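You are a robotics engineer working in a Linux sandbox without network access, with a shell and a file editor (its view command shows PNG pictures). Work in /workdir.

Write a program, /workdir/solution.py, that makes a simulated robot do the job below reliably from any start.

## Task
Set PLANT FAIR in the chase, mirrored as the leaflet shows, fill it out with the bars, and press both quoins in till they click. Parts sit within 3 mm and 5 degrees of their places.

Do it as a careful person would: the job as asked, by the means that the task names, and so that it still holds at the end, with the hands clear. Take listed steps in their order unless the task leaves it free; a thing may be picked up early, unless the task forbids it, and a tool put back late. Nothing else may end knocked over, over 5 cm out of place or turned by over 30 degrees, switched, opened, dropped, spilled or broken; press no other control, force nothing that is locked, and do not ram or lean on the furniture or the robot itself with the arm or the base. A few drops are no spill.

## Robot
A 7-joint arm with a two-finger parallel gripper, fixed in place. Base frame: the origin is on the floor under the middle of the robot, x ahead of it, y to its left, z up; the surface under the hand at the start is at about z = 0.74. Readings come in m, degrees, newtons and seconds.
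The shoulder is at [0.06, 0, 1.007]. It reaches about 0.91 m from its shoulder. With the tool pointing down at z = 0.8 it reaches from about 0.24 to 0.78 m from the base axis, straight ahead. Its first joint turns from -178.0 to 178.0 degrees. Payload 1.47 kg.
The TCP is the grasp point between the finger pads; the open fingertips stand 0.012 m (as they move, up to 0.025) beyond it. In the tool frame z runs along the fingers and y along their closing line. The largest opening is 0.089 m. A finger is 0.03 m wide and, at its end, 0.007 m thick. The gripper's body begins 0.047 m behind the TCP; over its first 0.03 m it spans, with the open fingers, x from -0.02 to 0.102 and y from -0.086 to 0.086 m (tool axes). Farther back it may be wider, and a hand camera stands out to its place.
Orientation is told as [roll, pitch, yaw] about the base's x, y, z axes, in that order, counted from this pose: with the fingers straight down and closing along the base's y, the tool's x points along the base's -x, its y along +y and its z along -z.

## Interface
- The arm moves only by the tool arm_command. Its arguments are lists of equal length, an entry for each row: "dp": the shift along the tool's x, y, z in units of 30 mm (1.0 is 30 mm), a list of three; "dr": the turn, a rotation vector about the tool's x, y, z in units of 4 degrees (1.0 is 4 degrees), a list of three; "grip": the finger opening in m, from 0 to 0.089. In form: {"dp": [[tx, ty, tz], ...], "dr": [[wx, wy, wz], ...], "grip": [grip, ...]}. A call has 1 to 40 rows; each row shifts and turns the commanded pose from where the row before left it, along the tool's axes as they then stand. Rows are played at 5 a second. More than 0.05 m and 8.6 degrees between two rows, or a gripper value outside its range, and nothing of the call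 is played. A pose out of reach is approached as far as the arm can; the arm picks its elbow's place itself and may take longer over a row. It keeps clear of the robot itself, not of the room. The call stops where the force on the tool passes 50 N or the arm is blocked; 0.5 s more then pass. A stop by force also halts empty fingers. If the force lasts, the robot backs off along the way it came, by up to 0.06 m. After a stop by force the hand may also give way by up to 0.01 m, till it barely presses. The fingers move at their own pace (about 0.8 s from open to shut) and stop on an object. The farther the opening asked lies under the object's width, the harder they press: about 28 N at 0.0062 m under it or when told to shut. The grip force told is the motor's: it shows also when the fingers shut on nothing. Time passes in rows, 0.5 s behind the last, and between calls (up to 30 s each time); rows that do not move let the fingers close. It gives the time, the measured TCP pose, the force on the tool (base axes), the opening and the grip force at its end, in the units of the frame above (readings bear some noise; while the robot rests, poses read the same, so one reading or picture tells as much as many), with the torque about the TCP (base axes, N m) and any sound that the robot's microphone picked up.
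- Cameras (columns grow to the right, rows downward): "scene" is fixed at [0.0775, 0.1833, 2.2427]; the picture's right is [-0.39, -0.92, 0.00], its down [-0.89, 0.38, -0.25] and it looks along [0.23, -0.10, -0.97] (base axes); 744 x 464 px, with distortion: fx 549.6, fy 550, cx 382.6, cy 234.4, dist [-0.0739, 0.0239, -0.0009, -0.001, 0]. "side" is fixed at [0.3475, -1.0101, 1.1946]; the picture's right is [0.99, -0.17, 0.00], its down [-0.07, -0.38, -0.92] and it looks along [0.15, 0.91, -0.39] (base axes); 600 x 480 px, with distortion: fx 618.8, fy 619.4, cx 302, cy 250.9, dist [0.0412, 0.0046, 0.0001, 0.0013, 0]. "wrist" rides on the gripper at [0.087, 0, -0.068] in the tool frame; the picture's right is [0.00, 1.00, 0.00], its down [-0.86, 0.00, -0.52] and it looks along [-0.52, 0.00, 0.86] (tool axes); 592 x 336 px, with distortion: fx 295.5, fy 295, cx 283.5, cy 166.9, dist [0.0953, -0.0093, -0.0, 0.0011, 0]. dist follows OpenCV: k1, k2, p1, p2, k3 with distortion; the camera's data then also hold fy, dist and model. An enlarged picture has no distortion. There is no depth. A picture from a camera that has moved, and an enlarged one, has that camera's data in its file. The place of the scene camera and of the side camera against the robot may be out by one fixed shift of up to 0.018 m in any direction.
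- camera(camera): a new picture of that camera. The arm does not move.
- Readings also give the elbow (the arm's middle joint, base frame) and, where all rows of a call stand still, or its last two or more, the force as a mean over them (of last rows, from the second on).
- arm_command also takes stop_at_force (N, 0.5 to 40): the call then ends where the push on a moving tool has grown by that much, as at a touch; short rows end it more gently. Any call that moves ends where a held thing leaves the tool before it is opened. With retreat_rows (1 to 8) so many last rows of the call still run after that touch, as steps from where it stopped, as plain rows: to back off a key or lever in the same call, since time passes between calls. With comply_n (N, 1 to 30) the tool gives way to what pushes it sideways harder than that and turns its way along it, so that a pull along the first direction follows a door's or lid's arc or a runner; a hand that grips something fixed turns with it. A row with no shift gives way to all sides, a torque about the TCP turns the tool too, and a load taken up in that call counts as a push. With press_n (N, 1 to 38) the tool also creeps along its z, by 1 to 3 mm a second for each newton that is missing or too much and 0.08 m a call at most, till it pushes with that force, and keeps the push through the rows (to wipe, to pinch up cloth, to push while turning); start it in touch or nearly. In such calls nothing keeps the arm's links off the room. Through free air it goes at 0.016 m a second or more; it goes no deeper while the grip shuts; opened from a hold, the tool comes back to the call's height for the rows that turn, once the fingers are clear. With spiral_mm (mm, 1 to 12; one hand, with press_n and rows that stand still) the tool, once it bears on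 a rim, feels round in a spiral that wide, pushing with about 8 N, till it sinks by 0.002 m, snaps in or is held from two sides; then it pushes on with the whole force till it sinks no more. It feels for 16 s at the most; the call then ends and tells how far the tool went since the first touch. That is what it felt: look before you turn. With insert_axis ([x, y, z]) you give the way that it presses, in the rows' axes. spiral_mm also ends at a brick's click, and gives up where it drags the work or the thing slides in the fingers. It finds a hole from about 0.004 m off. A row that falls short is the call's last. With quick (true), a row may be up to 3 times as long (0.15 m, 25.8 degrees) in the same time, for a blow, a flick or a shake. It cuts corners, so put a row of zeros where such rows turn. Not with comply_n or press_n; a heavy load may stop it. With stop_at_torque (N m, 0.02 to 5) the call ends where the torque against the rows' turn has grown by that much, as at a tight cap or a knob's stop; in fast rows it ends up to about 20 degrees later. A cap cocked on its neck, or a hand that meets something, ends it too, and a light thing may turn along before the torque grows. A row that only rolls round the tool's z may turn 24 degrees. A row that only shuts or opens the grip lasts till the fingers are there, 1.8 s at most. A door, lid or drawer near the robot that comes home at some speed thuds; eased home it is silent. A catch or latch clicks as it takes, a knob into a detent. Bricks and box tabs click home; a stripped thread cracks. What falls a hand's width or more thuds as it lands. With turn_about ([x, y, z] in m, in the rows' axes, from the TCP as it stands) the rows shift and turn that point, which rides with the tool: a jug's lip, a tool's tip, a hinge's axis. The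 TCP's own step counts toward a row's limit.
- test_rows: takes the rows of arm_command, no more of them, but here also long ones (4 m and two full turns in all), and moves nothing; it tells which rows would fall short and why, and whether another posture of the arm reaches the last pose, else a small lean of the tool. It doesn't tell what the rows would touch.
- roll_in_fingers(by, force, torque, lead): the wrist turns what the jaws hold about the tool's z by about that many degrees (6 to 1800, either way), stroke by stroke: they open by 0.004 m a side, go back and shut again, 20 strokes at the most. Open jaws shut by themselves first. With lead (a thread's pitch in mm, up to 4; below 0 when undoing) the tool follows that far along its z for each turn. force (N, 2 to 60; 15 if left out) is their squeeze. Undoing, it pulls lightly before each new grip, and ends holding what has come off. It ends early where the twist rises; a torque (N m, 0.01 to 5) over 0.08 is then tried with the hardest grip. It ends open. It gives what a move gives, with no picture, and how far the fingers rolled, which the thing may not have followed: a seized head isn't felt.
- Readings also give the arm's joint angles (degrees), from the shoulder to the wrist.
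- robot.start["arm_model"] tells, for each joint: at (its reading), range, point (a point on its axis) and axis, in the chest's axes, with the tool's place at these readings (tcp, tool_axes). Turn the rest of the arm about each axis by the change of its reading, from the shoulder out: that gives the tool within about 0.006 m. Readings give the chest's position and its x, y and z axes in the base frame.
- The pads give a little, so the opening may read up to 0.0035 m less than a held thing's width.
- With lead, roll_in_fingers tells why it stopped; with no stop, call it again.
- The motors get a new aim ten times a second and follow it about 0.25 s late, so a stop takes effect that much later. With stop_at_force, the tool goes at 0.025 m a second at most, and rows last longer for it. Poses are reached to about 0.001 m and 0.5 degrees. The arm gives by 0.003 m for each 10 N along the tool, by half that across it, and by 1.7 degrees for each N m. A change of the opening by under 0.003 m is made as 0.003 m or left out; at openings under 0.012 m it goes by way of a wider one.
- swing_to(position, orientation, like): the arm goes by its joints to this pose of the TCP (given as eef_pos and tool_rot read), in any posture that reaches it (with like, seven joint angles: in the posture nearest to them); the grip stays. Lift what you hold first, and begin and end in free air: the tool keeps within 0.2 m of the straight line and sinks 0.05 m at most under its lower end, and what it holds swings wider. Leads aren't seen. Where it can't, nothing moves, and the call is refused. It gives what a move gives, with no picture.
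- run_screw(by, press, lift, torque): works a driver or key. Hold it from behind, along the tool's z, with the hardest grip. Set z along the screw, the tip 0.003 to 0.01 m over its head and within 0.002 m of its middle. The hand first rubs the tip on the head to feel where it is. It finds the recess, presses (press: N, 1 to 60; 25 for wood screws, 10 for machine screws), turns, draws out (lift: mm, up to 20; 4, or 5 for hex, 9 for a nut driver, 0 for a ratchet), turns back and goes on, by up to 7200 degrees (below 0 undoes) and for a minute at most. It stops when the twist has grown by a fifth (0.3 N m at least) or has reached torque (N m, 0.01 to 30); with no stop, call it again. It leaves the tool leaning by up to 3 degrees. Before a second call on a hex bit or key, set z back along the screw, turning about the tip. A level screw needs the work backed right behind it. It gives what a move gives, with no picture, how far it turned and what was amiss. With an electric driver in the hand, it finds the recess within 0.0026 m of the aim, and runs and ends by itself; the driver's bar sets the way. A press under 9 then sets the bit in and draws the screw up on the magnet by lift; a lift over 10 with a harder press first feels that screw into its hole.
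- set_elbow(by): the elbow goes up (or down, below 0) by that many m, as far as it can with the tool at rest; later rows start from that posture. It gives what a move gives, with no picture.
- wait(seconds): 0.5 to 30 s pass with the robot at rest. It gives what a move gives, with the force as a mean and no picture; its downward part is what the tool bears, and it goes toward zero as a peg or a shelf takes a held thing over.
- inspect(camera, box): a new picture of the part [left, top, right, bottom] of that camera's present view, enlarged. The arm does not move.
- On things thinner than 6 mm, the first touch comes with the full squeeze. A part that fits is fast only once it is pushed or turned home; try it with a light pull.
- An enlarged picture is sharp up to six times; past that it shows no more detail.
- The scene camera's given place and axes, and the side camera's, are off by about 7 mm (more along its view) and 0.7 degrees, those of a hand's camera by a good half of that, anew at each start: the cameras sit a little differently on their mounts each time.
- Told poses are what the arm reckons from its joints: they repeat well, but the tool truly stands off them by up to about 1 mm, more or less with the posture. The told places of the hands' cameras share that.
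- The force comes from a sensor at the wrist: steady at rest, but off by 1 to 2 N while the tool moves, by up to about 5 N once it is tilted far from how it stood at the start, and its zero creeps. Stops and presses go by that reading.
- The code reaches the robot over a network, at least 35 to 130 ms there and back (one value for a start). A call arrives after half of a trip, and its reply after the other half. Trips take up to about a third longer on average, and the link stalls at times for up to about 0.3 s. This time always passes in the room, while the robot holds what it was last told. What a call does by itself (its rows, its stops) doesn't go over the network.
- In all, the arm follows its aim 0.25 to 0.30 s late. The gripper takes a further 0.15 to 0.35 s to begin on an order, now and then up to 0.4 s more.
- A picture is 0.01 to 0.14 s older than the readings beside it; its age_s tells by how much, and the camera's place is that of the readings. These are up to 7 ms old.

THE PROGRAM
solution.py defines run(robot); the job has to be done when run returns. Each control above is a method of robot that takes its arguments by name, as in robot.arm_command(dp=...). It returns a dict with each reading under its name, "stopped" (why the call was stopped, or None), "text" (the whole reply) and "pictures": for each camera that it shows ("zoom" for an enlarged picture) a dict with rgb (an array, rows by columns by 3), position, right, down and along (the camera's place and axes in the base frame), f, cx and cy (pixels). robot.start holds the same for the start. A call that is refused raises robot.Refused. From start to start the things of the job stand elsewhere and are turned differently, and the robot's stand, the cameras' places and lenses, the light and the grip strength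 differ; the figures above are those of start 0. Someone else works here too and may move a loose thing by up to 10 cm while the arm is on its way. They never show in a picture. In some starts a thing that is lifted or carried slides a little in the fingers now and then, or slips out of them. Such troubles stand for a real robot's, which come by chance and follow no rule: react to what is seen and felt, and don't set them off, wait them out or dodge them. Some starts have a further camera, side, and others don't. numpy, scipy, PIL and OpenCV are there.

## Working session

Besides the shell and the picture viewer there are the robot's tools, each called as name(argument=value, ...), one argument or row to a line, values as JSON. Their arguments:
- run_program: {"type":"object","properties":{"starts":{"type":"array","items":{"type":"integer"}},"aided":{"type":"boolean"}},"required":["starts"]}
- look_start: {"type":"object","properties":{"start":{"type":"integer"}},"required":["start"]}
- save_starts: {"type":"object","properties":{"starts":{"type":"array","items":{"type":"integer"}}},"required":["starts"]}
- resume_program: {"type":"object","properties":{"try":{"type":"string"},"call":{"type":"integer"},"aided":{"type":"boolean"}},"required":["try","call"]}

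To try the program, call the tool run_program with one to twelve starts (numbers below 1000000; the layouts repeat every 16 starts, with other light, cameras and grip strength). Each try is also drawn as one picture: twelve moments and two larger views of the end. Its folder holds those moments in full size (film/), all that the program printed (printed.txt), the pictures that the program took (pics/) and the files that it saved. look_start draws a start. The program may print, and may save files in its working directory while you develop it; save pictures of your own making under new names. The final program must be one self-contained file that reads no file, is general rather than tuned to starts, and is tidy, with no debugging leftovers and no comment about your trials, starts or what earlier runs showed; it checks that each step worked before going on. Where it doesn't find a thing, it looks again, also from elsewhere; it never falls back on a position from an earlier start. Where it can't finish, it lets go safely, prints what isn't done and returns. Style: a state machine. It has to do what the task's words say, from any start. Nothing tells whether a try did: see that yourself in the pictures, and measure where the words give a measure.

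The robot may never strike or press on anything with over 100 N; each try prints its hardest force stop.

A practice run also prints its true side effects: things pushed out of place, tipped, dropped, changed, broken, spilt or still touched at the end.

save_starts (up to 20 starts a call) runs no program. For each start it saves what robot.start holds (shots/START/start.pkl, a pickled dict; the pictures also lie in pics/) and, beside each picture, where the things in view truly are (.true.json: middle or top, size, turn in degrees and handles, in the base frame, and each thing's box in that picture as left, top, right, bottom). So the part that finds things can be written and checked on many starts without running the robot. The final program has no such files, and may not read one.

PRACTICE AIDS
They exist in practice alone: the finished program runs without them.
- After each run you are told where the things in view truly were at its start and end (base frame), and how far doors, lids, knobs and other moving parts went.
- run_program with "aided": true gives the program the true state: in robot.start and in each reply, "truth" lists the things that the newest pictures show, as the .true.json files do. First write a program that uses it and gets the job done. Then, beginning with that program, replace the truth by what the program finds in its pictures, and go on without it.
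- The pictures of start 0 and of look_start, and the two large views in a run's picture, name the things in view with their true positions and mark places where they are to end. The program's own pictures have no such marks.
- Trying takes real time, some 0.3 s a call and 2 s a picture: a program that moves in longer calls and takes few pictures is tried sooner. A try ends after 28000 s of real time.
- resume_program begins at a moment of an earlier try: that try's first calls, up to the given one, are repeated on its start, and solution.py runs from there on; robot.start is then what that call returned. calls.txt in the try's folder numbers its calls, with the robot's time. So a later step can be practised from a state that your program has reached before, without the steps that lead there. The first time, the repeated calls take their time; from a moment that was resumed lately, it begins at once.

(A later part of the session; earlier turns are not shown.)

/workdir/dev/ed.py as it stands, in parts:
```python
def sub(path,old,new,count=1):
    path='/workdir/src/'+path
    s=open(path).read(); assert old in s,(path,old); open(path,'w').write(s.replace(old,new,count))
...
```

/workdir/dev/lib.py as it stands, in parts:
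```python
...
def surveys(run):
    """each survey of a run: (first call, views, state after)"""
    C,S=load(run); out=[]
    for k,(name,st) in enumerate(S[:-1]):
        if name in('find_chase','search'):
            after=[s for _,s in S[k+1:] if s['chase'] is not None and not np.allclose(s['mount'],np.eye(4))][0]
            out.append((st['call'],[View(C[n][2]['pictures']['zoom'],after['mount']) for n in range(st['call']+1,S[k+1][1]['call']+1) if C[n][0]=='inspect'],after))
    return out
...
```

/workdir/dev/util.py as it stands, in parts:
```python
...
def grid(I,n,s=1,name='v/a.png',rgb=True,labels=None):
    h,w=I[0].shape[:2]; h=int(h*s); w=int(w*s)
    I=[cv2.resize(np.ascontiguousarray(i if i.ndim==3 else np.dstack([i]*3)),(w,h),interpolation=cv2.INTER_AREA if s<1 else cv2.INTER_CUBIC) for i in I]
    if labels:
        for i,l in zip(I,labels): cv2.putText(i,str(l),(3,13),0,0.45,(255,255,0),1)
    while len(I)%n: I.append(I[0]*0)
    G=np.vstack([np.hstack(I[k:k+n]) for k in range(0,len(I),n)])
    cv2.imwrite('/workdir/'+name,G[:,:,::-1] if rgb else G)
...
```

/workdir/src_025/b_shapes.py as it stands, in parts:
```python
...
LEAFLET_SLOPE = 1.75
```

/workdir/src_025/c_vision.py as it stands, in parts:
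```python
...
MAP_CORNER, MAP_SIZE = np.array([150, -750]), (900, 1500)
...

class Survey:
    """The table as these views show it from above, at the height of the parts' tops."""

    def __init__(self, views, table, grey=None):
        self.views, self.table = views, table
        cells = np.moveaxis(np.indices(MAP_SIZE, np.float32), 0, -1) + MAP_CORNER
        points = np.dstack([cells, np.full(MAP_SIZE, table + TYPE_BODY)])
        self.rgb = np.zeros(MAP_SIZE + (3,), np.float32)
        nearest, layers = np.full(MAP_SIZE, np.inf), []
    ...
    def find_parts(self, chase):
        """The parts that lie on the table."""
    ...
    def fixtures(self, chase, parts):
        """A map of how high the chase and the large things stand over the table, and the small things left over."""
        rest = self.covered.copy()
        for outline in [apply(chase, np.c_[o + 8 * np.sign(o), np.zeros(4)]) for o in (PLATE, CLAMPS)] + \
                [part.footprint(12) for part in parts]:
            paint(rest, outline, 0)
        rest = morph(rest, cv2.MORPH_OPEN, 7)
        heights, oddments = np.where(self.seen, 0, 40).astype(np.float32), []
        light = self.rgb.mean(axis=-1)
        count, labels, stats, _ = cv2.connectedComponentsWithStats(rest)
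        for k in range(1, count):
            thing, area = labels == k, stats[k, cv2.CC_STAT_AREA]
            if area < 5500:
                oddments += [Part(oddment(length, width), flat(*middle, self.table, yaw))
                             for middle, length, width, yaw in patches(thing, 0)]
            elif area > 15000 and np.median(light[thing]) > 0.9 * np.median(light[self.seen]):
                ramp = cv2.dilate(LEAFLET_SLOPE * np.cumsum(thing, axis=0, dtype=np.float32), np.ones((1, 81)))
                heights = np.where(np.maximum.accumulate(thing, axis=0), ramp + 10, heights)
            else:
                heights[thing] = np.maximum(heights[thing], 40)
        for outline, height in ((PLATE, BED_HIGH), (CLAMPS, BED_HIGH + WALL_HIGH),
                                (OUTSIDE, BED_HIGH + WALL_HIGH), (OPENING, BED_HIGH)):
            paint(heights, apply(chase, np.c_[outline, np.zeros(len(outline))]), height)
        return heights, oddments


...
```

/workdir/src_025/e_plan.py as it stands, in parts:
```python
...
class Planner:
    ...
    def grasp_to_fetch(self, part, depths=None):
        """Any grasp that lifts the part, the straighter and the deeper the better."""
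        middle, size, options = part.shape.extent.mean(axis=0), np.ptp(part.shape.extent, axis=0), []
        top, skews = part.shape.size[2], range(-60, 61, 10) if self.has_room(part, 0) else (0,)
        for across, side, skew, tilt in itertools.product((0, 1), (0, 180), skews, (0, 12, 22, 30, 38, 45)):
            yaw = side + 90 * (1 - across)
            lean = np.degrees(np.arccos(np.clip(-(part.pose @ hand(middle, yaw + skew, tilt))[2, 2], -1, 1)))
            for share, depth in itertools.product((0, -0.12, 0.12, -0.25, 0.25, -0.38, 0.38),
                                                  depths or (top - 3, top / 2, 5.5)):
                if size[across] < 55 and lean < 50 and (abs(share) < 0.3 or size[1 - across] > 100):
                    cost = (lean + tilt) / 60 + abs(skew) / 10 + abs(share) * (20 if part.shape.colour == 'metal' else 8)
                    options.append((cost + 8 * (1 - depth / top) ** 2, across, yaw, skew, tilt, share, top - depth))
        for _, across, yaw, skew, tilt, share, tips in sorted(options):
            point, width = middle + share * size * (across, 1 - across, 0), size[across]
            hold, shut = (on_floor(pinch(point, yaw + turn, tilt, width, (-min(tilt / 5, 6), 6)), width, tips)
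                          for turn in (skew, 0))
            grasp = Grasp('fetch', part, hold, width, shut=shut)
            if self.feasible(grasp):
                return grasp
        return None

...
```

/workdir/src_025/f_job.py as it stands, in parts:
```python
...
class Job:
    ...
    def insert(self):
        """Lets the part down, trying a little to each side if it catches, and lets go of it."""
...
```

```bash
cd /workdir && cat src/f_job.py src/z_dev.py
```

```text
# ------------------------------------------------------------------------------------ the job

TABLE = 740.0           # roughly; the fingers feel for the true height
RETRIES = ((0, 0), (-0.8, -0.8), (0.8, 0.8), (-0.8, 0.8), (0.8, -0.8), (-1.6, -1.6), (1.6, 1.6))
LOOK = 310.0            # from the camera to a part that it looks at


class Job:
    """The state machine: each state does one step, checks it, and returns the next state."""

    def __init__(self, robot):
        self.arm = Arm(robot)
        self.slots = forme()
        self.table, self.grey, self.chase, self.fixtures = TABLE, None, None, None
        self.parts = []         # what lies about
        self.leads = []         # where the wanted part may be
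        self.reference = None   # views of the chase from when all in it was last in order
        self.slot = self.part = self.located = self.grasp = self.planner = None
        self.held = self.gripped = None     # the held part's pose in the tool's frame, and how it looked when gripped
        self.surveys = self.setbacks = 0

    def run(self, state):
        while state:
            trace(self, state)
            try:
                state = state()
            except (Setback, self.arm.robot.Refused) as trouble:
                print('Setback:', trouble)
                say('SETBACK', trouble)
                self.setbacks += 1
                state = None if state == self.finish else self.recover if self.setbacks < 40 else self.finish
        missing = [slot.name for slot in self.slots if not slot.done()]
        print('Not done: ' + ', '.join(missing) if missing else 'The forme is set and both quoins have clicked.')

    def known(self):
        return self.parts + [slot.part for slot in self.slots if slot.part]

    def heights(self, without=None):
        return relief(self.fixtures, [part for part in self.known() if part is not without], self.table)

    # -- looking

    def over(self, point, height=430, roll=0, twist=0):
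        """The pose from which the camera looks down at this point, as steeply as the arm's reach allows."""
        radius, bearing = to_polar(frame(point))[:2]
        slant = np.arctan2(np.clip(radius, 300, 830) - np.clip(radius, 420, 690), height)
        turned = flat(0, 0, 0, bearing + twist) @ frame(turn=(roll, 0, 0)) @ hand((0, 0, 0), 0, SIGHT + np.degrees(slant))
        return viewpoint(around_shoulder(np.clip(radius, 300, 830), bearing, self.table), turned, height / np.cos(slant))

    def views_from(self, poses):
        views = []
        for pose in poses:
            go = self.arm.swing if views else self.arm.travel
            go(pose)
            views.append(self.arm.look())
        return views

    def both_sides(self, point, height, roll=18, twist=0):
        return self.views_from([self.over(point, height, side * roll, twist) for side in (-1, 1)])

    def chase_views(self, height=430):
        """Two views of the chase, each placed by how it shows the frame."""
        views = self.both_sides(apply(self.chase, (-15, 0, 0)), height, twist=yaw_of(self.chase) - to_polar(self.chase)[1])
        for view in views:
            seen = fit_edges([view], CHASE, self.chase, (0.7, 0.7, 0.5, 0.15, 0.15, 0.15))[0]
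            view.pose = self.chase @ inverse(seen) @ view.pose
        return views

    def view_from(self, pose, box=FAR_BOX):
        self.arm.move(pose, rest=2)
        return self.arm.look(box)

    def survey(self):
        """Views of the whole table, each time from a little elsewhere."""
        shift = (0, 9, -9)[self.surveys % 3]
        self.surveys += 1
        stations = ((360, 0), (360, 42), (590, 50), (800, 42), (800, 14), (590, 17), (590, -17), (800, -14), (800, -42),
                    (590, -50), (360, -42))
        return self.views_from([self.over(around_shoulder(radius, bearing + shift, 0)) for radius, bearing in stations])

    def take_stock(self, views):
        survey = Survey(views, self.table, self.grey)
        parts = survey.find_parts(self.chase)
        self.fixtures, oddments = survey.fixtures(self.chase, parts)
        self.parts = parts + oddments
        self.leads = [self.chase[:3, 3]] + [thing.middle() for thing in oddments if 280 < thing.distance(SHOULDER) < 900]
        say('stock', len(self.parts), ''.join(sorted(p.shape.name[:1] for p in parts)), [(o.middle()[:2], o.shape.size[:2]) for o in oddments])

    def seek(self, point):
        """The state that looks for the wanted part near this point."""
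        self.parts = [part for part in self.parts if part is not self.part]
        self.part, self.leads = None, [point]
        return self.relocate

    def found(self, part):
        """The state that deals with a part that has just been seen."""
        self.parts = [other for other in self.parts if not part.covers(other.pose[None, :3, 3] + 5 * UP, 0)[0]] + [part]
        self.located = part
        return self.choose

    def placed(self):
        """The state that makes sure of a part that should now be in its place."""
        self.slot.part = Part(self.part.shape, self.slot.goal(self.chase))
        return self.check

    def look_at_held(self):
        """Measures how far the part has slid in the fingers; tells whether it was seen there."""
        arm = self.arm
        views, expected = [arm.look(HELD_BOX)], arm.pose @ self.held
        across = np.abs(self.held[1, :3]) > 0.7
        fits = [fit_edges(views, self.gripped, expected, spread) for spread in (
            (0.3, 0.3, 0.3, 0, 0, 0), (0.3, 0.3, 4, 0, 0, 0), np.r_[np.where(across, 0.3, 4), np.where(across, 4, 0)])]
        best = np.argmax([score - doubt for (_, score), doubt in zip(fits, (0, 0.08, 0.2))])
        pose, score = fits[best]
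        say('  held', np.array([f[1] for f in fits]), best, (inverse(expected) @ pose)[:3, 3], turn_of(inverse(expected) @ pose), arm.width)
        if best:
            self.held = inverse(arm.pose) @ pose
        return score > 0.45

    # -- states

    def begin(self):
        self.arm.swing(self.over(around_shoulder(420, 0, TABLE)))
        return self.find_chase

    def find_chase(self):
        self.views = self.survey()
        survey = Survey(self.views, self.table)
        self.grey, self.chase = survey.grey, survey.find_chase()
        if self.chase is not None:
            return self.calibrate
        return self.find_chase if self.surveys < 3 else self.finish

    def calibrate(self):
        """Measures the chase and the camera's seat on the hand, by touch and from several sides."""
        arm, middle, yaw = self.arm, self.chase[:3, 3], yaw_of(self.chase)
        far, near = [], []
        for aside, twist, tilt, distance in ((-130, 0, 28, 420), (130, 0, 28, 420), (-20, 90, 0, 320), (20, -90, 0, 320)):
            arm.swing(viewpoint(apply(self.chase, (0, aside, 0)), hand(middle, yaw + twist, tilt), distance))
            far.append(arm.look(HELD_BOX))
        arm.opening = 0.0
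        arm.move(on_floor(hand(middle, yaw - 90), 0, middle[2] + 35))
        touched = not arm.feel(raised(arm.pose, -28)) or not arm.feel(raised(arm.pose, -20), 3, 0.8)
        middle = np.append(middle[:2], arm.pose[2, 3] - fingertips(0))
        arm.move(raised(arm.pose, 40))
        for twist in (-90, 0, 90):
            near.append(self.view_from(on_floor(hand(middle + 15 * heading(yaw + twist), yaw + twist), 0, middle[2] + 40),
                                       HELD_BOX))
        arm.opening = OPEN
        chase = flat(*middle, yaw)
        for views, spread in ((far, (7, 7, 5, 0.5, 0.5, 2)), (far + near, (1, 1, 0.7, 0.2, 0.2, 0.3))):
            found = resect(views, chase, spread)
            if not (touched and found):
                return self.find_chase if self.surveys < 3 else self.finish
            arm.mount, chase = found
            for view in far + near + self.views:
                view.pose = view.told @ arm.mount
        self.chase, self.table = chase, middle[2] - BED_HIGH
        self.take_stock(self.views)
        return self.check

    def search(self):
        """Looks over the whole table again."""
        self.slot.tries.append('search')
        self.take_stock(self.survey())
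        return self.choose

    def relocate(self):
        """Finds out how the wanted part lies, after it has fallen, been put aside or been moved."""
        slot, near = self.slot, np.append(self.leads.pop()[:2], self.table)
        colour, known = SHAPES[slot.name].colour, self.known() + [Part(CHASE, self.chase)]

        def look(views, references):
            cues = []
            for view, earlier in zip(views, references):
                new = additions(view, known, colour, self.grey)
                cues.append(likelihood(view, new | changes(view, earlier, self.chase) if earlier else new, colour, self.grey))
            part = locate(views, cues, slot.name, near, self.heights())
            taken = part and any(other.part.covers(part.middle()[None], -3)[0] for other in self.slots if other.part)
            return None if taken else part
        by_chase = np.all(np.abs(apply(inverse(self.chase), near)[:2]) < (110, 140))
        part = (by_chase and look(self.chase_views(), self.reference)
                or look(self.both_sides(near, 340, (18, 25, 12)[(self.surveys - 1) % 3]), (None, None)))
        if not part:
            return self.relocate if self.leads else self.search
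        say('  located', part.shape.upright, (inverse(self.chase) @ part.pose)[:3, 3], yaw_of(part.pose), part.lean())
        if slot.holds(part, self.chase):
            slot.part = part
            return self.check
        return self.found(part)

    def choose(self):
        """Takes the next place to be filled, a part for it and what to do with that."""
        self.slot = slot = next((slot for slot in self.slots if not slot.done()), None)
        located, self.located = self.located, None
        if slot is None or len(slot.tries) >= 24 or slot.tries.count('search') >= 6:
            return self.finish
        if slot.part:
            slot.tries.append('lock')
            return self.lock
        for part in sorted((part for part in self.parts if part.shape.name == slot.name),
                           key=lambda part: (part is not located, part.distance(SHOULDER))):
            self.part, self.planner = part, Planner(self.heights(part), self.table, slot, self.chase)
            self.grasp = self.planner.plan(part)
            if self.grasp:
                say(slot.name, self.grasp.purpose, to_polar(self.grasp.pose()), self.grasp.opening, self.grasp.hold[2, 3] - fingertips(self.grasp.width))
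                slot.tries.append(self.grasp.purpose)
                return self.reach if part is located else self.approach
            say('NO GRASP', slot.name)
        return self.relocate if self.leads and not located else self.search

    def approach(self):
        """Looks at the part from over its grasp."""
        arm, part = self.arm, self.part
        pose = viewpoint(part.middle(), self.grasp.pose(), LOOK)
        arm.opening = OPEN
        view, = self.views_from([pose if reachable(pose, 15) else self.over(part.middle(), LOOK)])
        shapes = [part.shape] if part.shape.name in GLYPHS else RESTING[part.shape.name]
        seen = identify(view, shapes, part.pose, (1.5, 1.5, 0, 0, 0, 1.5), self.grey)
        say('  seen', agreement([view], seen.shape, seen.pose), (inverse(part.pose) @ seen.pose)[:3, 3], part.turn_to(seen.pose))
        if agreement([view], seen.shape, seen.pose) < 0.55 or seen.shape is not part.shape or abs(part.turn_to(seen.pose)) > 10:
            return self.seek(part.middle())
        self.slot.tries.pop()
        return self.found(Part(part.shape, seen.pose))

    def reach(self):
        """Takes the hand to its grasp."""
        arm, grasp = self.arm, self.grasp
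        pose = grasp.pose()
        arm.opening = grasp.opening
        if np.linalg.norm(turn_of(inverse(arm.pose) @ pose)) > 15:
            arm.travel(drawn_back(pose))
        else:
            arm.move(drawn_back(pose), rest=2)
        if grasp.width == 0:
            return self.drag
        if not arm.feel(pose, rest=2):
            arm.move(arm.pose @ frame((0, 0, fingertips(grasp.opening) - fingertips(grasp.width) - 1)), rest=2)
            say('  EARLY', (inverse(pose) @ arm.pose)[:3, 3])
            if np.linalg.norm(arm.pose[:3, 3] - pose[:3, 3]) > 6:
                print(f'The fingers met something on the way to the {self.slot.name}.')
                arm.move(drawn_back(arm.pose), pace=15)
                return self.search
        return self.pick

    def drag(self):
        """Presses the fingertips on the part and slides it along."""
        arm, grasp = self.arm, self.grasp
        if not arm.feel(raised(grasp.pose(), -16), 2, 3):
            arm.play([], rest=6, press_n=4.5)
            free = arm.feel(raised(grasp.end, arm.aim[2, 3] - grasp.end[2, 3]), 8, 3, rest=1)
            say('  dragged', free, (inverse(grasp.end) @ arm.pose)[:3, 3], arm.reply['force'])
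        point = (arm.pose @ inverse(grasp.hold))[:3, 3]
        arm.move(drawn_back(arm.pose), pace=15)
        arm.opening = OPEN
        if grasp.purpose == 'drag':
            return self.seek(point)
        self.parts.remove(self.part)
        return self.placed()

    def pick(self):
        """Shuts the fingers and checks what they hold."""
        arm, grasp, shape = self.arm, self.grasp, self.part.shape
        arm.grip(0)
        say('  grip', arm.width, grasp.width, (inverse(grasp.pose()) @ arm.pose)[:3, 3], arm.reply['force'])
        if not -5 < arm.width - grasp.width < 3:
            raise Setback(f'the fingers missed the {shape.name}')
        held = inverse(grasp.hold if grasp.shut is None else grasp.shut)
        if grasp.purpose == 'set':
            expected = flat(*(arm.pose @ held)[:2, 3], self.part.pose[2, 3], yaw_of(arm.pose @ held))
            view, across = arm.look(HELD_BOX), np.abs(held[1, :2]) > 0.7
            seen, score = fit_edges([view], shape, expected, (*np.where(across, 0.3, 1.5), 0, 0, 0, 0))
            say('  gripped', score, agreement([view], shape, seen), (inverse(expected) @ seen)[:3, 3])
            if agreement([view], shape, seen) > 0.55:
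                held, self.gripped = inverse(arm.pose) @ seen, as_seen(view, shape, seen)
            else:
                grasp.purpose = 'fetch'
        self.held = held
        self.parts.remove(self.part)
        return {'set': self.carry, 'fetch': self.set_aside, 'turn': self.turn_over}[grasp.purpose]

    def bring(self, goal):
        """Carries the held part to over this pose, turning it well away from the leaflet."""
        arm = self.arm
        ends = [raised(pose, self.table + CARRY - Part(self.part.shape, pose @ self.held).bottom()) for pose in (arm.pose, goal)]
        inner = [from_polar(np.clip(polar[0], *INNER), *polar[1:]) for polar in map(to_polar, ends)]
        arm.move(ends[0], pace=15)
        arm.move(*inner, ends[1], pace=30, rest=2)
        self.check_grip()

    def holding(self):
        return self.held is not None and self.arm.width > self.grasp.width - 5

    def check_grip(self):
        if not self.holding():
            raise Setback(f'the {self.slot.name} is no longer in the fingers')

    def let_go(self, extra):
        """Opens the fingers and draws them back; returns where the part was."""
        arm = self.arm
        point, self.held = (arm.pose @ self.held)[:3, 3], None
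        arm.grip(arm.width + extra)
        arm.move(drawn_back(arm.pose), pace=15)
        arm.opening = OPEN
        return point

    def set_aside(self):
        """Puts the held part on a free spot within easy reach."""
        arm = self.arm
        for _ in range(2):
            spot = self.planner.spot(arm.pose, self.part.shape, self.held, arm.width)
            if spot is None:
                return self.finish
            self.bring(spot)
            if arm.feel(raised(spot, 4), 3):
                arm.feel(raised(spot, 0.3), 3, 1)
            say('  aside', to_polar(spot), (arm.pose @ self.held)[:3, 3], turn_of(arm.pose @ self.held))
            if arm.pose[2, 3] < spot[2, 3] + 9:
                break
            paint(self.planner.heights, Part(self.part.shape, spot @ self.held).footprint(20), TYPE_HIGH)
        return self.seek(self.let_go(14))

    def turn_over(self):
        """Rolls the held part over till it falls onto its next side when it is let go."""
        arm, grasp = self.arm, self.grasp
        if np.linalg.norm(grasp.start[:3, 3] - arm.pose[:3, 3]) > 10:
            self.bring(grasp.start)
        arm.move(raised(grasp.start, 25), raised(grasp.end, 25), raised(grasp.end, 10), pace=15)
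        self.check_grip()
        arm.feel(grasp.end, 2, 1.5)
        return self.seek(self.let_go(12))

    def goal(self, offset, foot):
        """The TCP's pose that holds the part this far beside its goal and this high over the bed."""
        return self.slot.goal(self.chase @ flat(*offset, foot)) @ inverse(self.held)

    def carry(self):
        """Brings the part over its place and looks how it sits in the fingers."""
        self.bring(self.goal(self.slot.entry, 0))
        return self.insert if self.look_at_held() else self.set_aside

    def insert(self):
        """Lets the part down, trying a little to each side if it catches, and lets go of it."""
        arm, slot = self.arm, self.slot
        level = self.goal(slot.entry, 0)
        foot = max(0.4, (on_floor(level, arm.width, self.chase[2, 3] + slot.floor) - level)[2, 3])
        for shift in RETRIES:
            entry = np.add(slot.entry, shift)
            arm.move(self.goal(entry + slot.sweep, 26), rest=2)
            if any(slot.sweep) and arm.feel(self.goal(entry + slot.sweep, BAR_HIGH + 1.7), 3, 2.5, rest=2):
                arm.feel(self.goal(entry, BAR_HIGH + 1.7), 5, 1, rest=2)
            free = arm.feel(self.goal(entry, foot), 2.5, 1 if any(slot.sweep) else 2.5, rest=2)
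            at = inverse(self.chase) @ arm.pose @ self.held
            say('  down', free, foot, at[:3, 3] - slot.place[:3, 3], turn_of(inverse(slot.place) @ at), arm.reply['force'])
            if at[2, 3] < max(foot + 1.7, 8):
                break
        else:
            return self.set_aside
        if slot.entry != slot.drop:
            arm.feel(self.goal(slot.drop, max(foot, at[2, 3])), 5, 1, rest=2)
        at = inverse(self.chase) @ arm.pose @ self.held
        say('  at', at[:3, 3] - slot.place[:3, 3], turn_of(inverse(slot.place) @ at), arm.reply['force'], bool(arm.reply['stopped']))
        self.let_go(5)
        return self.push if any(slot.drop) else self.placed()

    def push(self):
        """Pushes the part home with the sides of both fingers."""
        arm, slot = self.arm, self.slot
        length = np.linalg.norm(slot.drop)
        shape, direction = self.part.shape, -np.append(slot.drop, 0) / length
        back = abs(shape.size @ (direction @ slot.place[:3, :3])) / 2 + FINGER_WIDE / 2
        yaw = yaw_of(self.chase) + angle_of(direction)
        arm.opening = 45.0

        def behind(gap, height):
            point = slot.goal(self.chase)[:3, 3] - (back + gap) * heading(yaw)
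            return on_floor(hand(point, yaw), arm.opening, point[2] + height)
        arm.move(behind(length + 5, 35), rest=3)
        if arm.feel(behind(length + 5, 3)):
            free = arm.feel(behind(3, 3), 5, 3) and arm.feel(behind(0, 3), 4, 0.7, rest=2)
            say('  push', free, (inverse(self.chase) @ arm.pose)[:3, 3] - (inverse(self.chase) @ behind(0, 3))[:3, 3], arm.reply['force'])
        away = frame(-3 * heading(yaw)) @ arm.pose
        arm.move(away, raised(away, 35), pace=15)
        arm.opening = OPEN
        return self.placed()

    def check(self):
        """Looks whether all that has been set sits in its place."""
        views = self.chase_views()
        for slot in self.slots:
            if slot.part is None:
                continue
            seen = slot.seen_in(views, self.chase) or slot.seen_in(self.chase_views(330), self.chase)
            if not (seen and slot.holds(slot.part, self.chase)):
                say('MISPLACED', slot.name, seen)
                self.slot, part, slot.part, slot.locked = slot, slot.part, None, False
                slot.tries.append('check')
                if len(slot.tries) >= 24:
                    return self.finish
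                return self.found(part) if seen else self.seek(part.middle())
        self.reference = views
        return self.choose

    def lock(self):
        """Presses the quoin down, harder each time, till it clicks."""
        arm, slot = self.arm, self.slot
        bed = self.chase[2, 3]
        arm.opening = 0.0
        arm.travel(on_floor(hand(slot.part.middle(), yaw_of(self.chase @ slot.place)), 0, bed + 36))
        arm.feel(raised(arm.pose, -22), 3, 1.5)
        say('  touch', arm.pose[2, 3] - fingertips(0) - bed, arm.reply['force'])
        for force in (16, 28, 38):
            arm.play([], rest=10, press_n=force)
            say('  press', arm.pose[2, 3] - fingertips(0) - bed, arm.reply['force'], arm.reply.get('heard'))
            if arm.reply.get('heard'):
                break
        slot.locked = bool(arm.reply.get('heard')) or arm.pose[2, 3] - fingertips(0) < bed + QUOIN_HIGH + 0.5
        arm.move(raised(arm.pose, 40), pace=15)
        arm.opening = OPEN
        return self.check

    def recover(self):
        """Gets the hand free after a setback and finds out how things stand."""
        arm = self.arm
        arm.grip(arm.opening)
        if self.holding():
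            return self.set_aside
        lost, self.held = self.held, None
        point = (arm.pose @ lost)[:3, 3] if lost is not None else self.part and self.part.middle()
        if arm.opening == 0 and self.grasp:
            arm.grip(self.grasp.opening)
        arm.play(way(arm.pose, drawn_back(arm.pose), 15))
        arm.opening = OPEN
        if self.reference is None:
            return self.find_chase
        return self.check if self.slot is None or self.slot.part else self.seek(point) if self.part else self.search

    def finish(self):
        """Sets down what is still held and takes the hand away."""
        arm = self.arm
        if self.holding():
            arm.feel(raised(arm.pose, -CARRY - 20), 3)
            self.let_go(10)
        arm.opening = OPEN
        arm.travel(self.over(around_shoulder(420, 0, 0)))


def run(robot):
    job = Job(robot)
    job.run(job.begin)




# ---- development only
import pickle
INJECT=0
DEBUG=[]; LOG=[]; LINES=[]
np.set_printoptions(precision=2,suppress=True,linewidth=200,legacy='1.25' if np.__version__[0]=='2' else False)
class Rec:
    def __init__(s,r): s.r=r; s.start=r.start; s.Refused=r.Refused; s.n=0; s.t=0; s.w=0; s.state=s.dropped=s.slot=None; s.rng=np.random.default_rng(int(r.start['pictures']['wrist']['rgb'].sum()) if 'pictures' in r.start and 'wrist' in r.start['pictures'] else 0); LOG.append(('start',{},{k:v for k,v in r.start.items() if k!='pictures'}))
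    def __getattr__(s,n):
        def f(**k):
            if n=='arm_command' and INJECT and s.state=='carry' and 'stop_at_force' not in k and len(k['dp'])>6 and max(k['grip'])==0 and s.rng.random()<INJECT*(0.25 if s.dropped==s.slot else 1):
                left=np.cumsum([30*np.linalg.norm(d) for d in k['dp']][::-1])[::-1]; i=int(np.argmax(left<=s.rng.uniform(0,190))); s.dropped=s.slot
                k=dict(dp=k['dp'][:i+2],dr=k['dr'][:i+2],grip=([0]*max(i-1,0)+[min(0.089,s.w+0.008)]*9)[:len(k['dp'][:i+2])])
                LOG.append((n,k,s.r.arm_command(**k))); s.n+=1; say('INJECT',left[i])
                k=dict(dp=[[0,0,-0.6]],dr=[[0,0,0]],grip=[0.089]); LOG.append((n,k,s.r.arm_command(**k))); s.n+=1
                k=dict(dp=[[0,0,0]]*5,dr=[[0,0,0]]*5,grip=[0]*5); r=dict(s.r.arm_command(**k),stopped='the held thing left the tool')
            else: r=getattr(s.r,n)(**k)
            s.n+=1; s.t=r.get('time',s.t); s.w=r.get('gripper_width',s.w); LOG.append((n,k,r))
            if r.get('stopped') and 'changed by as much' not in r['stopped'] and 'left the tool' not in r['stopped']: say('   !!',r['stopped'])
            for key in r:
                if 'reach' in key or 'sound' in key or 'heard' in key or 'microphone' in key: say('   !!',key,r[key])
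            return r
        return f
def say(*a):
    LINES.append(' '.join(str(round(float(x),2)) if isinstance(x,(float,np.floating)) else str(x) for x in a))
def trace(job,state):
    r=job.arm.robot; r.state=state.__name__; r.slot=job.slot and id(job.slot)
    LOG.append(('state',state.__name__,dict(call=r.n,slot=job.slot and job.slot.name,done=[s.part and s.part.pose for s in job.slots],chase=job.chase,mount=job.arm.mount,held=job.held,grey=job.grey,table=job.table,leads=list(job.leads),fixtures=job.fixtures.astype('float16')[::2,::2] if state.__name__=='check' and job.reference is None else None,parts=[(p.shape.name,p.shape.upright,p.pose) for p in job.parts],grasp=job.grasp and (job.grasp.purpose,job.grasp.part.shape.name,job.grasp.part.shape.upright,job.grasp.part.pose,job.grasp.hold))))
    if state.__name__ in ('choose','search','recover','finish','relocate'): say('#',state.__name__,'call',r.n,'t',r.t)
    if r.n>2500: raise RuntimeError('too long')
_run=run
def run(robot):
    import traceback
    try: _run(Rec(robot))
    except Exception: say(traceback.format_exc()); print(traceback.format_exc()[-600:])
    finally:
        pickle.dump(LOG,open('log.pkl','wb')); open('trace.txt','w').write('\n'.join(LINES)+'\n')
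```

```bash
cd /workdir && cat dev/lib.py dev/t28.py dev/t29.py dev/t32.py dev/brief.sh dev/ed.py; ls runs | tail -20
```

```text
import glob,pickle,sys,time
sys.path.insert(0,'/workdir/dev')
from util import grid,truth
for f in sorted(glob.glob('/workdir/src/[a-y]_*.py')): exec(compile(open(f).read(),f,'exec'),globals())
np.set_printoptions(precision=2,suppress=True,linewidth=200)
def draw(view,items,s=2):
    im=cv2.resize(view.rgb.astype('uint8'),None,fx=s,fy=s,interpolation=cv2.INTER_CUBIC)
    for shape,pose in items:
        for u in view.project(apply(pose,facing(view,shape,pose)[:,0])):
            cv2.circle(im,tuple((((u+.5)*s-.5)*16).astype(int)),10,(255,0,255),-1,cv2.LINE_AA,4)
    return im
def survey(s):
    L=pickle.load(open(f'/workdir/runs/008_start{s}/log.pkl','rb')); x=pickle.load(open(f'/workdir/dev/cal{s}.pkl','rb'))
    return [View(l['pic'],frame(x[:3],x[3:6])) for l in L], flat(x[6],x[7],748.1,x[8])
DEBUG=[]
def say(*a): pass
def load(run):
    """calls (index = call number) and states"""
    L=pickle.load(open(glob.glob(f'/workdir/runs/{run}*/log.pkl')[0],'rb'))
    return [l for l in L if l[0]!='state'],[(l[1],l[2]) for l in L if l[0]=='state']
def state_at(S,n): return [s for _,s in S if s['call']<n][-1]
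def vw(C,S,n): return View(C[n][2]['pictures']['zoom'],state_at(S,n)['mount'])
def pose_of(r):
    p=frame(1000*np.array(r['eef_pos'])); p[:3,:3]=Rotation.from_euler('xyz',r['tool_rot'],degrees=True).as_matrix()*(-1,1,-1); return p
def show(C,a,b):
    for n in range(a,b):
        k,args,r=C[n]
        if k=='inspect': print(n,'pic'); continue
        print(n,len(args.get('dp',[])),args.get('stop_at_force',''),r['time'],np.array(r['eef_pos'])*1000,r['tool_rot'],'F',r['force'],'M',r['moment'],'w',r['gripper_width'],r['finger_force'],(r['stopped'] or '')[:40])
def surveys(run):
    """each survey of a run: (first call, views, state after)"""
    C,S=load(run); out=[]
    for k,(name,st) in enumerate(S[:-1]):
        if name in('find_chase','search'):
            after=[s for _,s in S[k+1:] if s['chase'] is not None and not np.allclose(s['mount'],np.eye(4))][0]
            out.append((st['call'],[View(C[n][2]['pictures']['zoom'],after['mount']) for n in range(st['call']+1,S[k+1][1]['call']+1) if C[n][0]=='inspect'],after))
    return out
def shape_of(name,up): return [sh for sh in RESTING[name] if str(sh.upright)==str(up)][0]
def case(path):
    c=pickle.load(open(path,'rb')); views=[View(p,c['mount']) for p in c['views']]
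    refs=[View(p,c['mount']) for p in c['refs']] if c['refs'] else (None,None)
    known=[Part(shape_of(n,u),p) for n,u,p in c['known']]+[Part(CHASE,c['chase'])]
    colour=SHAPES[c['name']].colour; cues=[]
    for view,earlier in zip(views,refs):
        new=additions(view,known,colour,c['grey'])
        cues.append(likelihood(view,new|changes(view,earlier,c['chase']) if earlier else new,colour,c['grey']))
    c['ground']=np.kron(c['fix'].astype(np.float32),np.ones((2,2),np.float32)); c['knownparts']=known
    return c,views,cues
exec(open('/workdir/dev/lib.py').read())
for s in map(int,sys.argv[1:]):
    V,ch=survey(s); V=[v for v in V if v.focal>400]
    sv=Survey(V,740); P=sv.find_parts(ch); fix,odd=sv.fixtures(ch,P)
    pickle.dump((ch,fix.astype('float16'),[(p.shape.name,p.shape.upright,p.pose) for p in P]),open(f'/workdir/dev/world{s}.pkl','wb'))
    print(s,len(P),len(odd))
exec(open('/workdir/dev/lib.py').read())
for s in map(int,sys.argv[1:]):
    ch,fix,P=pickle.load(open(f'/workdir/dev/world{s}.pkl','rb')); fix=fix.astype('float32')
    parts=[Part(shape_of(n,u),p) for n,u,p in P]; slots=forme(); out=[]
    for slot in slots:
        part=min((p for p in parts if p.shape.name==slot.name),key=lambda p:p.distance(SHOULDER))
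        t=time.time()
        pl=Planner(relief(fix,[p for p in parts if p is not part]+[q.part for q in slots if q.part],740),740,slot,ch)
        g=pl.plan(part); txt=slot.name[:8]+':'+(g.purpose if g else 'NONE')
        if g and g.purpose=='fetch':
            spot=pl.spot(g.pose(),part.shape,inverse(g.shut),g.width); txt+='(t%d %s)'%(np.linalg.norm(to_polar(g.pose())[4:]),'nospot' if spot is None else 'ok')
        if time.time()-t>1: txt+='[%.1fs]'%(time.time()-t)
        # toppled bars on a free spot
        if slot.name in('reglet','long metal bar','short metal bar'):
            sh=RESTING[slot.name][1]; top=Part(sh,part.pose); hold=on_floor(hand((0,0,0),0),sh.size[1],3)
            t=time.time(); spot=pl.spot(top.pose@hold,sh,inverse(hold),sh.size[1]); g2=pl.next_grasp(Part(sh,spot@inverse(hold)))
            txt+='<roll %s %.1fs>'%(g2 and to_polar(g2.end).round().astype(int).tolist(),time.time()-t)
        if not txt.endswith(':set'): out.append(txt)
        parts.remove(part); slot.part=Part(SHAPES[slot.name],ch@slot.place)
    print(s,ch[:2,3].round(),' '.join(out))
exec(open('/workdir/dev/lib.py').read())
R={};D={}
for d in sorted(glob.glob('/workdir/runs/02[45]_start*')):
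    C,S=load(d.split('/')[-1])
    for k,(name,st) in enumerate(S):
        if name=='pick' and st['grasp'][0]=='set' and C[st['call']+2][0]=='inspect':
            _,nm,up,pp,hold=st['grasp']; shape=SHAPES[nm].from_above(); v=vw(C,S,st['call']+2); P=pose_of(C[st['call']+1][2]); held=inverse(hold)
            e=P@held; e=flat(*e[:2,3],pp[2,3],yaw_of(e)); across=np.abs(held[1,:2])>0.7; row=[]
            for off in (0,8,-8,20):
                seen,score=fit_edges([v],shape,e@flat(*(off*~across)),(*np.where(across,0.3,1.5),0,0,0,0))
                dirs,sup=edge_support([v],shape,seen); g=np.abs(dirs[:,:2]@across)>0.7
                D.setdefault("type" if nm in GLYPHS else nm,[]).append((inverse(e)@seen)[:2,3]@~across) if off==0 else 0; row.append(sup[g].mean() if g.sum()>3 and (off==0 or np.linalg.norm((seen-e)[:3,3])>3) else 0)
            R.setdefault('type' if nm in GLYPHS else nm,[]).append(row)
for k,v in R.items(): v=np.array(v); print(k,len(v),'true',np.sort(v[:,0])[:4],'decoy',np.sort(v[:,1:].ravel())[-4:],np.mean(D[k]).round(2),np.std(D[k]).round(2))
#!/bin/sh
# brief.sh RUN: the unusual lines of a trace
grep -v "^  resect\|^# choose\|^cal \|^  seen 0.[89]\|^  gripped\|^  down True\|^  at \|^  grip \|^  push True\|^  locate True.*0\.9[0-9]*$\|^  aside\|^# relocate\|^  held .*\] 0 \[\|^  touch\|^  press\|!! heard" runs/$1*/trace.txt | awk '{k=$1 $2 $3; if(k!=p || $0 !~ /set|fetch|turn/) print; p=k}' | cut -c1-${2:-150}
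def sub(path,old,new,count=1):
    path='/workdir/src/'+path
    s=open(path).read(); assert old in s,(path,old); open(path,'w').write(s.replace(old,new,count))
def between(path,a,b,new):
    path='/workdir/src/'+path
    s=open(path).read(); i=s.index(a); j=s.index(b,i) if b else len(s); open(path,'w').write(s[:i]+new+s[j:])
018_start16
018_start18
018_start19
018_start20
019_start20
020_start21
020_start22
020_start23
020_start24
021_start16
022_start16
023_start16
024_start10
024_start11
024_start8
024_start9
025_start12
025_start13
025_start14
025_start15
```

```bash
cd /workdir && cat > /tmp/e1.py <<'EOF'
import sys; sys.path.insert(0,'/workdir/dev')
from ed import *
sub('c_vision.py','''                ramp = cv2.dilate(LEAFLET_SLOPE * np.cumsum(thing, axis=0, dtype=np.float32), np.ones((1, 81)))
                heights = np.where(np.maximum.accumulate(thing, axis=0), ramp + 10, heights)
            else:
                heights[thing] = np.maximum(heights[thing], 40)
''','''                ramp = leaflet_ramp(thing)
                heights = np.where(ramp > 0, ramp, np.maximum(heights, 40 * thing))
            else:
                heights[thing] = np.maximum(heights[thing], 40)
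''')
sub('c_vision.py','''class Survey:''','''def leaflet_ramp(patch):
    """A map of how high the leaflet stands; it leans back from the straight front edge of this patch."""
    columns = np.flatnonzero(patch.any(axis=0))
    front = patch.argmax(axis=0)[columns]
    slope = np.median(front[40:] - front[:-40]) / 40
    offsets = front - slope * columns
    edge = np.abs(offsets - np.median(offsets)) < 15
    x, y = np.indices(MAP_SIZE, np.float32)
    behind, along = x - slope * y - np.percentile(offsets[edge], 20), y + slope * x
    ends = (columns + slope * front)[edge]
    return np.float32((behind > 0) & (along > ends.min() - 5) & (along < ends.max() + 5)) * (LEAFLET_SLOPE * behind + 10)


class Survey:''')
sub('e_plan.py','(0, 12, 22, 30, 38, 45)):','(0, 12, 22, 30, 38, 45, 52, 58)):')
sub('e_plan.py','lean < 50 and','lean < 60 and')
EOF
python3 /tmp/e1.py && cat > dev/t33.py <<'EOF'
exec(open('/workdir/dev/lib.py').read())
ims=[]
for run in sys.argv[1:]:
    _,V,st=surveys(run)[0]
    sv=Survey(V,st['table']); P=sv.find_parts(st['chase']); fix,odd=sv.fixtures(st['chase'],P)
    pickle.dump((st['chase'],fix.astype('float16'),[(p.shape.name,p.shape.upright,p.pose) for p in P]),open(f'/workdir/dev/world{run.split("start")[1]}.pkl','wb'))
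    im=sv.rgb.astype('uint8').copy()
    for lv,c in ((5,(255,0,0)),(45,(255,255,0)),(150,(0,0,255))):
        cs=cv2.findContours((fix>lv).astype('uint8'),cv2.RETR_LIST,cv2.CHAIN_APPROX_NONE)[0]; cv2.drawContours(im,cs,-1,c,2)
    ims.append(cv2.resize(im[::-1,::-1],None,fx=0.5,fy=0.5,interpolation=cv2.INTER_AREA)); print(run,len(P),len(odd),fix.dtype)
grid(ims,2)
EOF
grep -n "def grid" -A14 dev/util.py; python3 dev/t33.py 025_start12 025_start13 025_start14 025_start15 024_start8 024_start9
```

```text
2:def grid(I,n,s=1,name='v/a.png',rgb=True,labels=None):
3-    h,w=I[0].shape[:2]; h=int(h*s); w=int(w*s)
4-    I=[cv2.resize(np.ascontiguousarray(i if i.ndim==3 else np.dstack([i]*3)),(w,h),interpolation=cv2.INTER_AREA if s<1 else cv2.INTER_CUBIC) for i in I]
5-    if labels:
6-        for i,l in zip(I,labels): cv2.putText(i,str(l),(3,13),0,0.45,(255,255,0),1)
7-    while len(I)%n: I.append(I[0]*0)
8-    G=np.vstack([np.hstack(I[k:k+n]) for k in range(0,len(I),n)])
9-    cv2.imwrite('/workdir/'+name,G[:,:,::-1] if rgb else G)
10-def project(pic,P):
11-    A=np.array([pic['right'],pic['down'],pic['along']])
12-    c=(np.asarray(P)-pic['position'])@A.T
13-    x=c[...,0]/c[...,2]; y=c[...,1]/c[...,2]
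14-    if 'dist' in pic:
15-        k1,k2,p1,p2,k3=pic['dist']; r2=x*x+y*y; s=1+k1*r2+k2*r2**2+k3*r2**3
16-        x,y=x*s+2*p1*x*y+p2*(r2+2*x*x),y*s+p1*(r2+2*y*y)+2*p2*x*y
025_start12 19 2 float64
025_start13 19 2 float64
025_start14 19 2 float64
025_start15 19 4 float64
024_start8 19 3 float64
024_start9 19 3 float64
```

View /workdir/v/a.png

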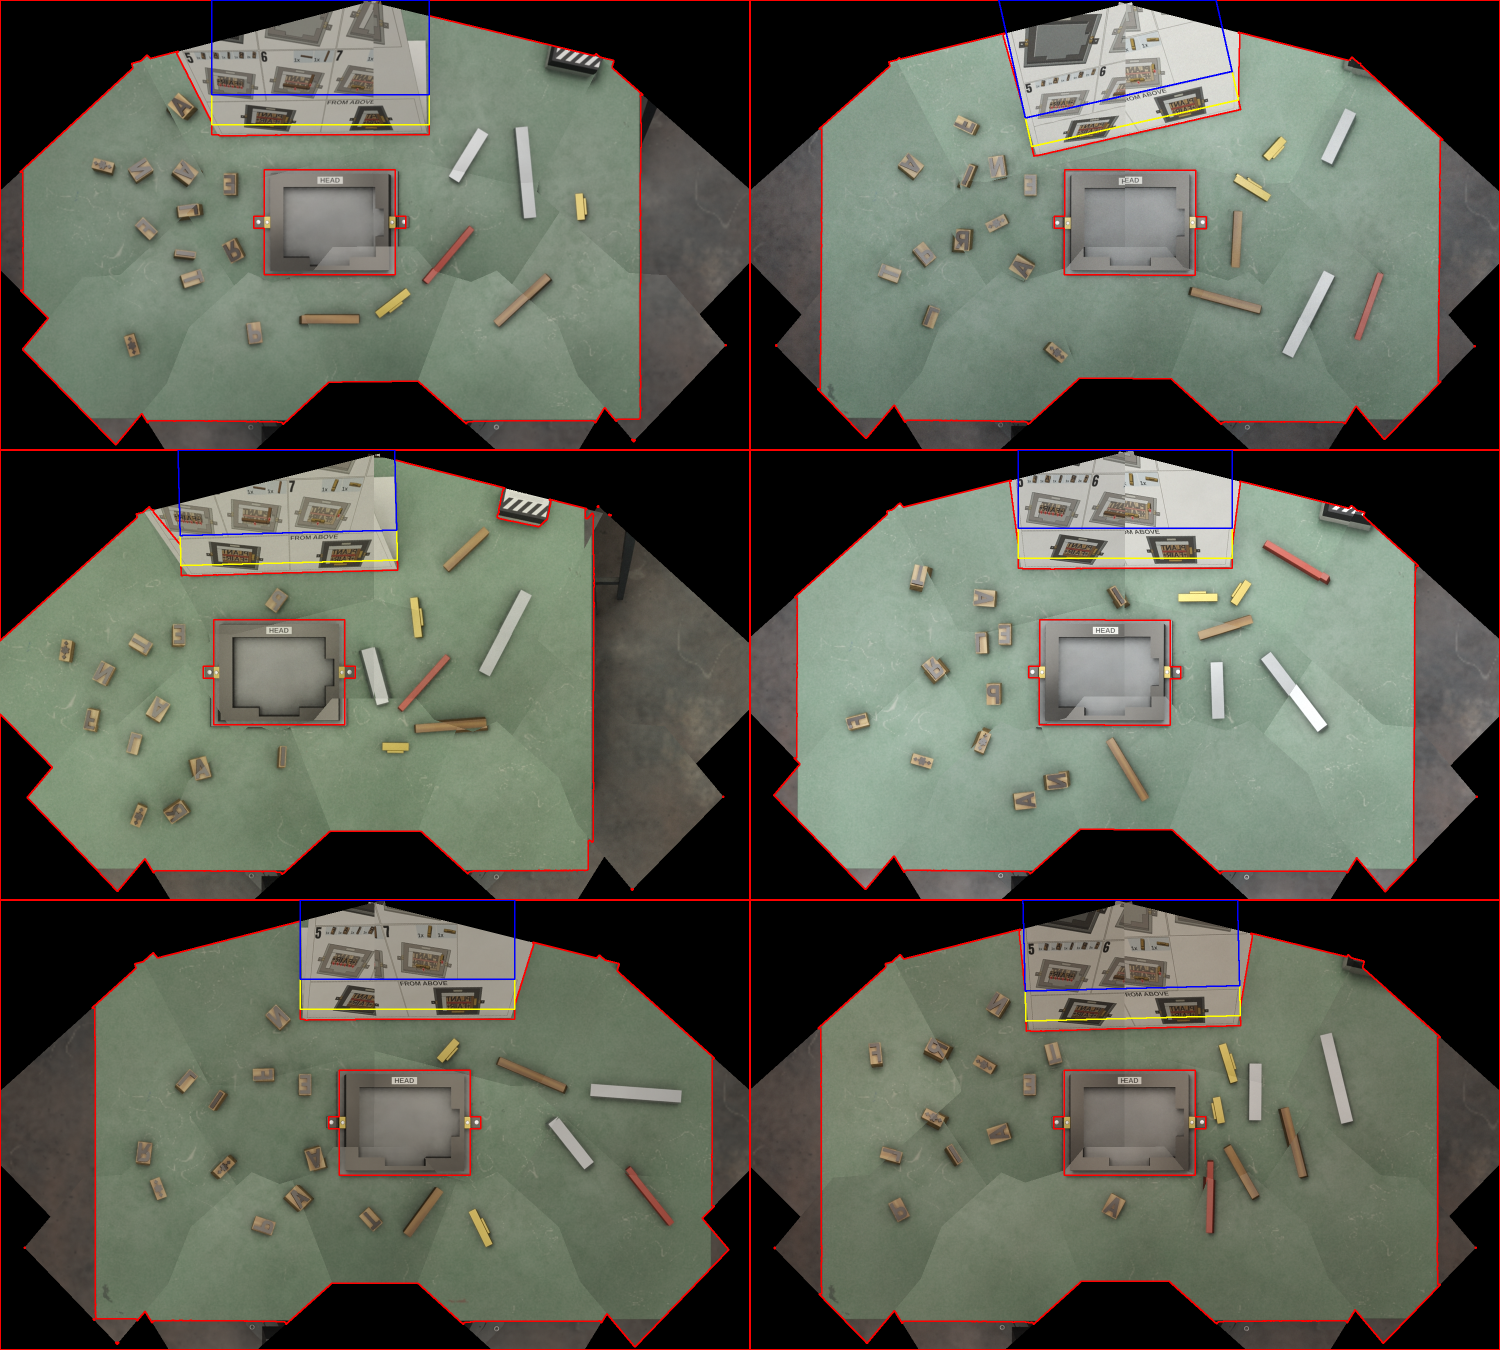

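```bash
cd /workdir && python3 dev/t33.py 024_start10 024_start11 >/dev/null; python3 dev/t28.py 0 1 2 3 4 5 6 7 | tr '\n' ';'; echo; python3 dev/t29.py 0 1 2 3 4 5 6 7 8 9 10 11 12 13 14 15 | sed 's/<roll \[[^>]*>//g' | cut -c1-260
```

```text
0 19 0;1 19 0;2 19 1;3 19 5;4 19 0;5 19 0;6 19 1;7 19 0;
0 [606. -10.] long met:set short me:set P:fetch(t45 ok) reglet:fetch(t11 ok) A:fetch(t38 ok) flower:fetch(t21 ok) long quo:fetch(t0 ok) short qu:fetch(t22 ok)
1 [605. -10.] long met:set short me:fetch(t11 ok) reglet:set flower:fetch(t30 ok) long woo:fetch(t38 ok) long quo:turn short qu:fetch(t0 ok)
2 [605. -60.] long met:fetch(t22 ok) short me:fetch(t38 ok) reglet:set A:fetch(t11 ok) long quo:fetch(t0 ok) short qu:fetch(t11 ok)
3 [604.  90.] long met:set short me:set T:fetch(t52 ok) N:fetch(t11 ok) P:fetch(t21 ok) reglet:set F:fetch(t11 ok) flower:fetch(t11 ok) long quo:turn short qu:fetch(t29 ok)
4 [605. -10.] long met:set short me:set P:fetch(t29 ok) reglet:fetch(t12 ok) flower:fetch(t0 ok) F:fetch(t21 ok) flower:fetch(t21 ok) long quo:fetch(t30 ok) short qu:fetch(t0 ok)
5 [605. -10.] long met:set short me:set N:fetch(t58 ok) L:fetch(t58 ok) reglet:set flower:fetch(t45 ok) long quo:fetch(t0 ok) short qu:fetch(t30 ok)
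6 [605. -61.] long met:fetch(t58 ok) short me:set T:fetch(t22 ok) P:fetch(t11 ok) reglet:set flower:fetch(t11 ok) long quo:turn short qu:fetch(t0 ok)
7 [605. -10.] long met:set short me:fetch(t0 ok) T:fetch(t11 ok) reglet:fetch(t22 ok) A:fetch(t45 ok) F:fetch(t11 ok) long quo:fetch(t0 ok) short qu:turn
8 [604. -60.] long met:fetch(t38 ok) short me:set N:fetch(t38 ok) L:fetch(t11 ok) reglet:set long quo:fetch(t0 ok) short qu:fetch(t0 ok)
9 [604. -10.] long met:fetch(t21 ok) short me:set N:fetch(t58 ok) reglet:set R:fetch(t21 ok) F:fetch(t44 ok) long quo:fetch(t0 ok) short qu:fetch(t0 ok)
10 [605. -10.] long met:set short me:fetch(t29 ok) reglet:set I:fetch(t22 ok) A:fetch(t45 ok) long quo:fetch(t0 ok) short qu:fetch(t0 ok)
11 [605. -60.] long met:fetch(t21 ok) short me:fetch(t45 ok) reglet:set flower:fetch(t0 ok) I:fetch(t0 ok) F:fetch(t29 ok) flower:fetch(t11 ok) long quo:turn short qu:fetch(t0 ok)
12 [605.  90.] long met:turn short me:set N:fetch(t21 ok) A:fetch(t11 ok) reglet:set A:fetch(t58 ok) flower:fetch(t58 ok) long quo:turn short qu:fetch(t0 ok)
13 [604. -11.] long met:set short me:fetch(t38 ok) reglet:set A:fetch(t21 ok) F:fetch(t29 ok) long quo:fetch(t0 ok) short qu:fetch(t11 ok)
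14 [605. 191.] long met:set short me:set T:fetch(t11 ok) N:fetch(t11 ok) reglet:set F:fetch(t11 ok) flower:fetch(t51 ok) short wo:fetch(t29 ok) long quo:fetch(t0 ok) short qu:fetch(t0 ok)
15 [605.  40.] long met:set short me:set T:fetch(t58 ok) reglet:fetch(t58 ok) A:fetch(t12 ok) long quo:fetch(t0 ok) short qu:fetch(t11 ok)
```

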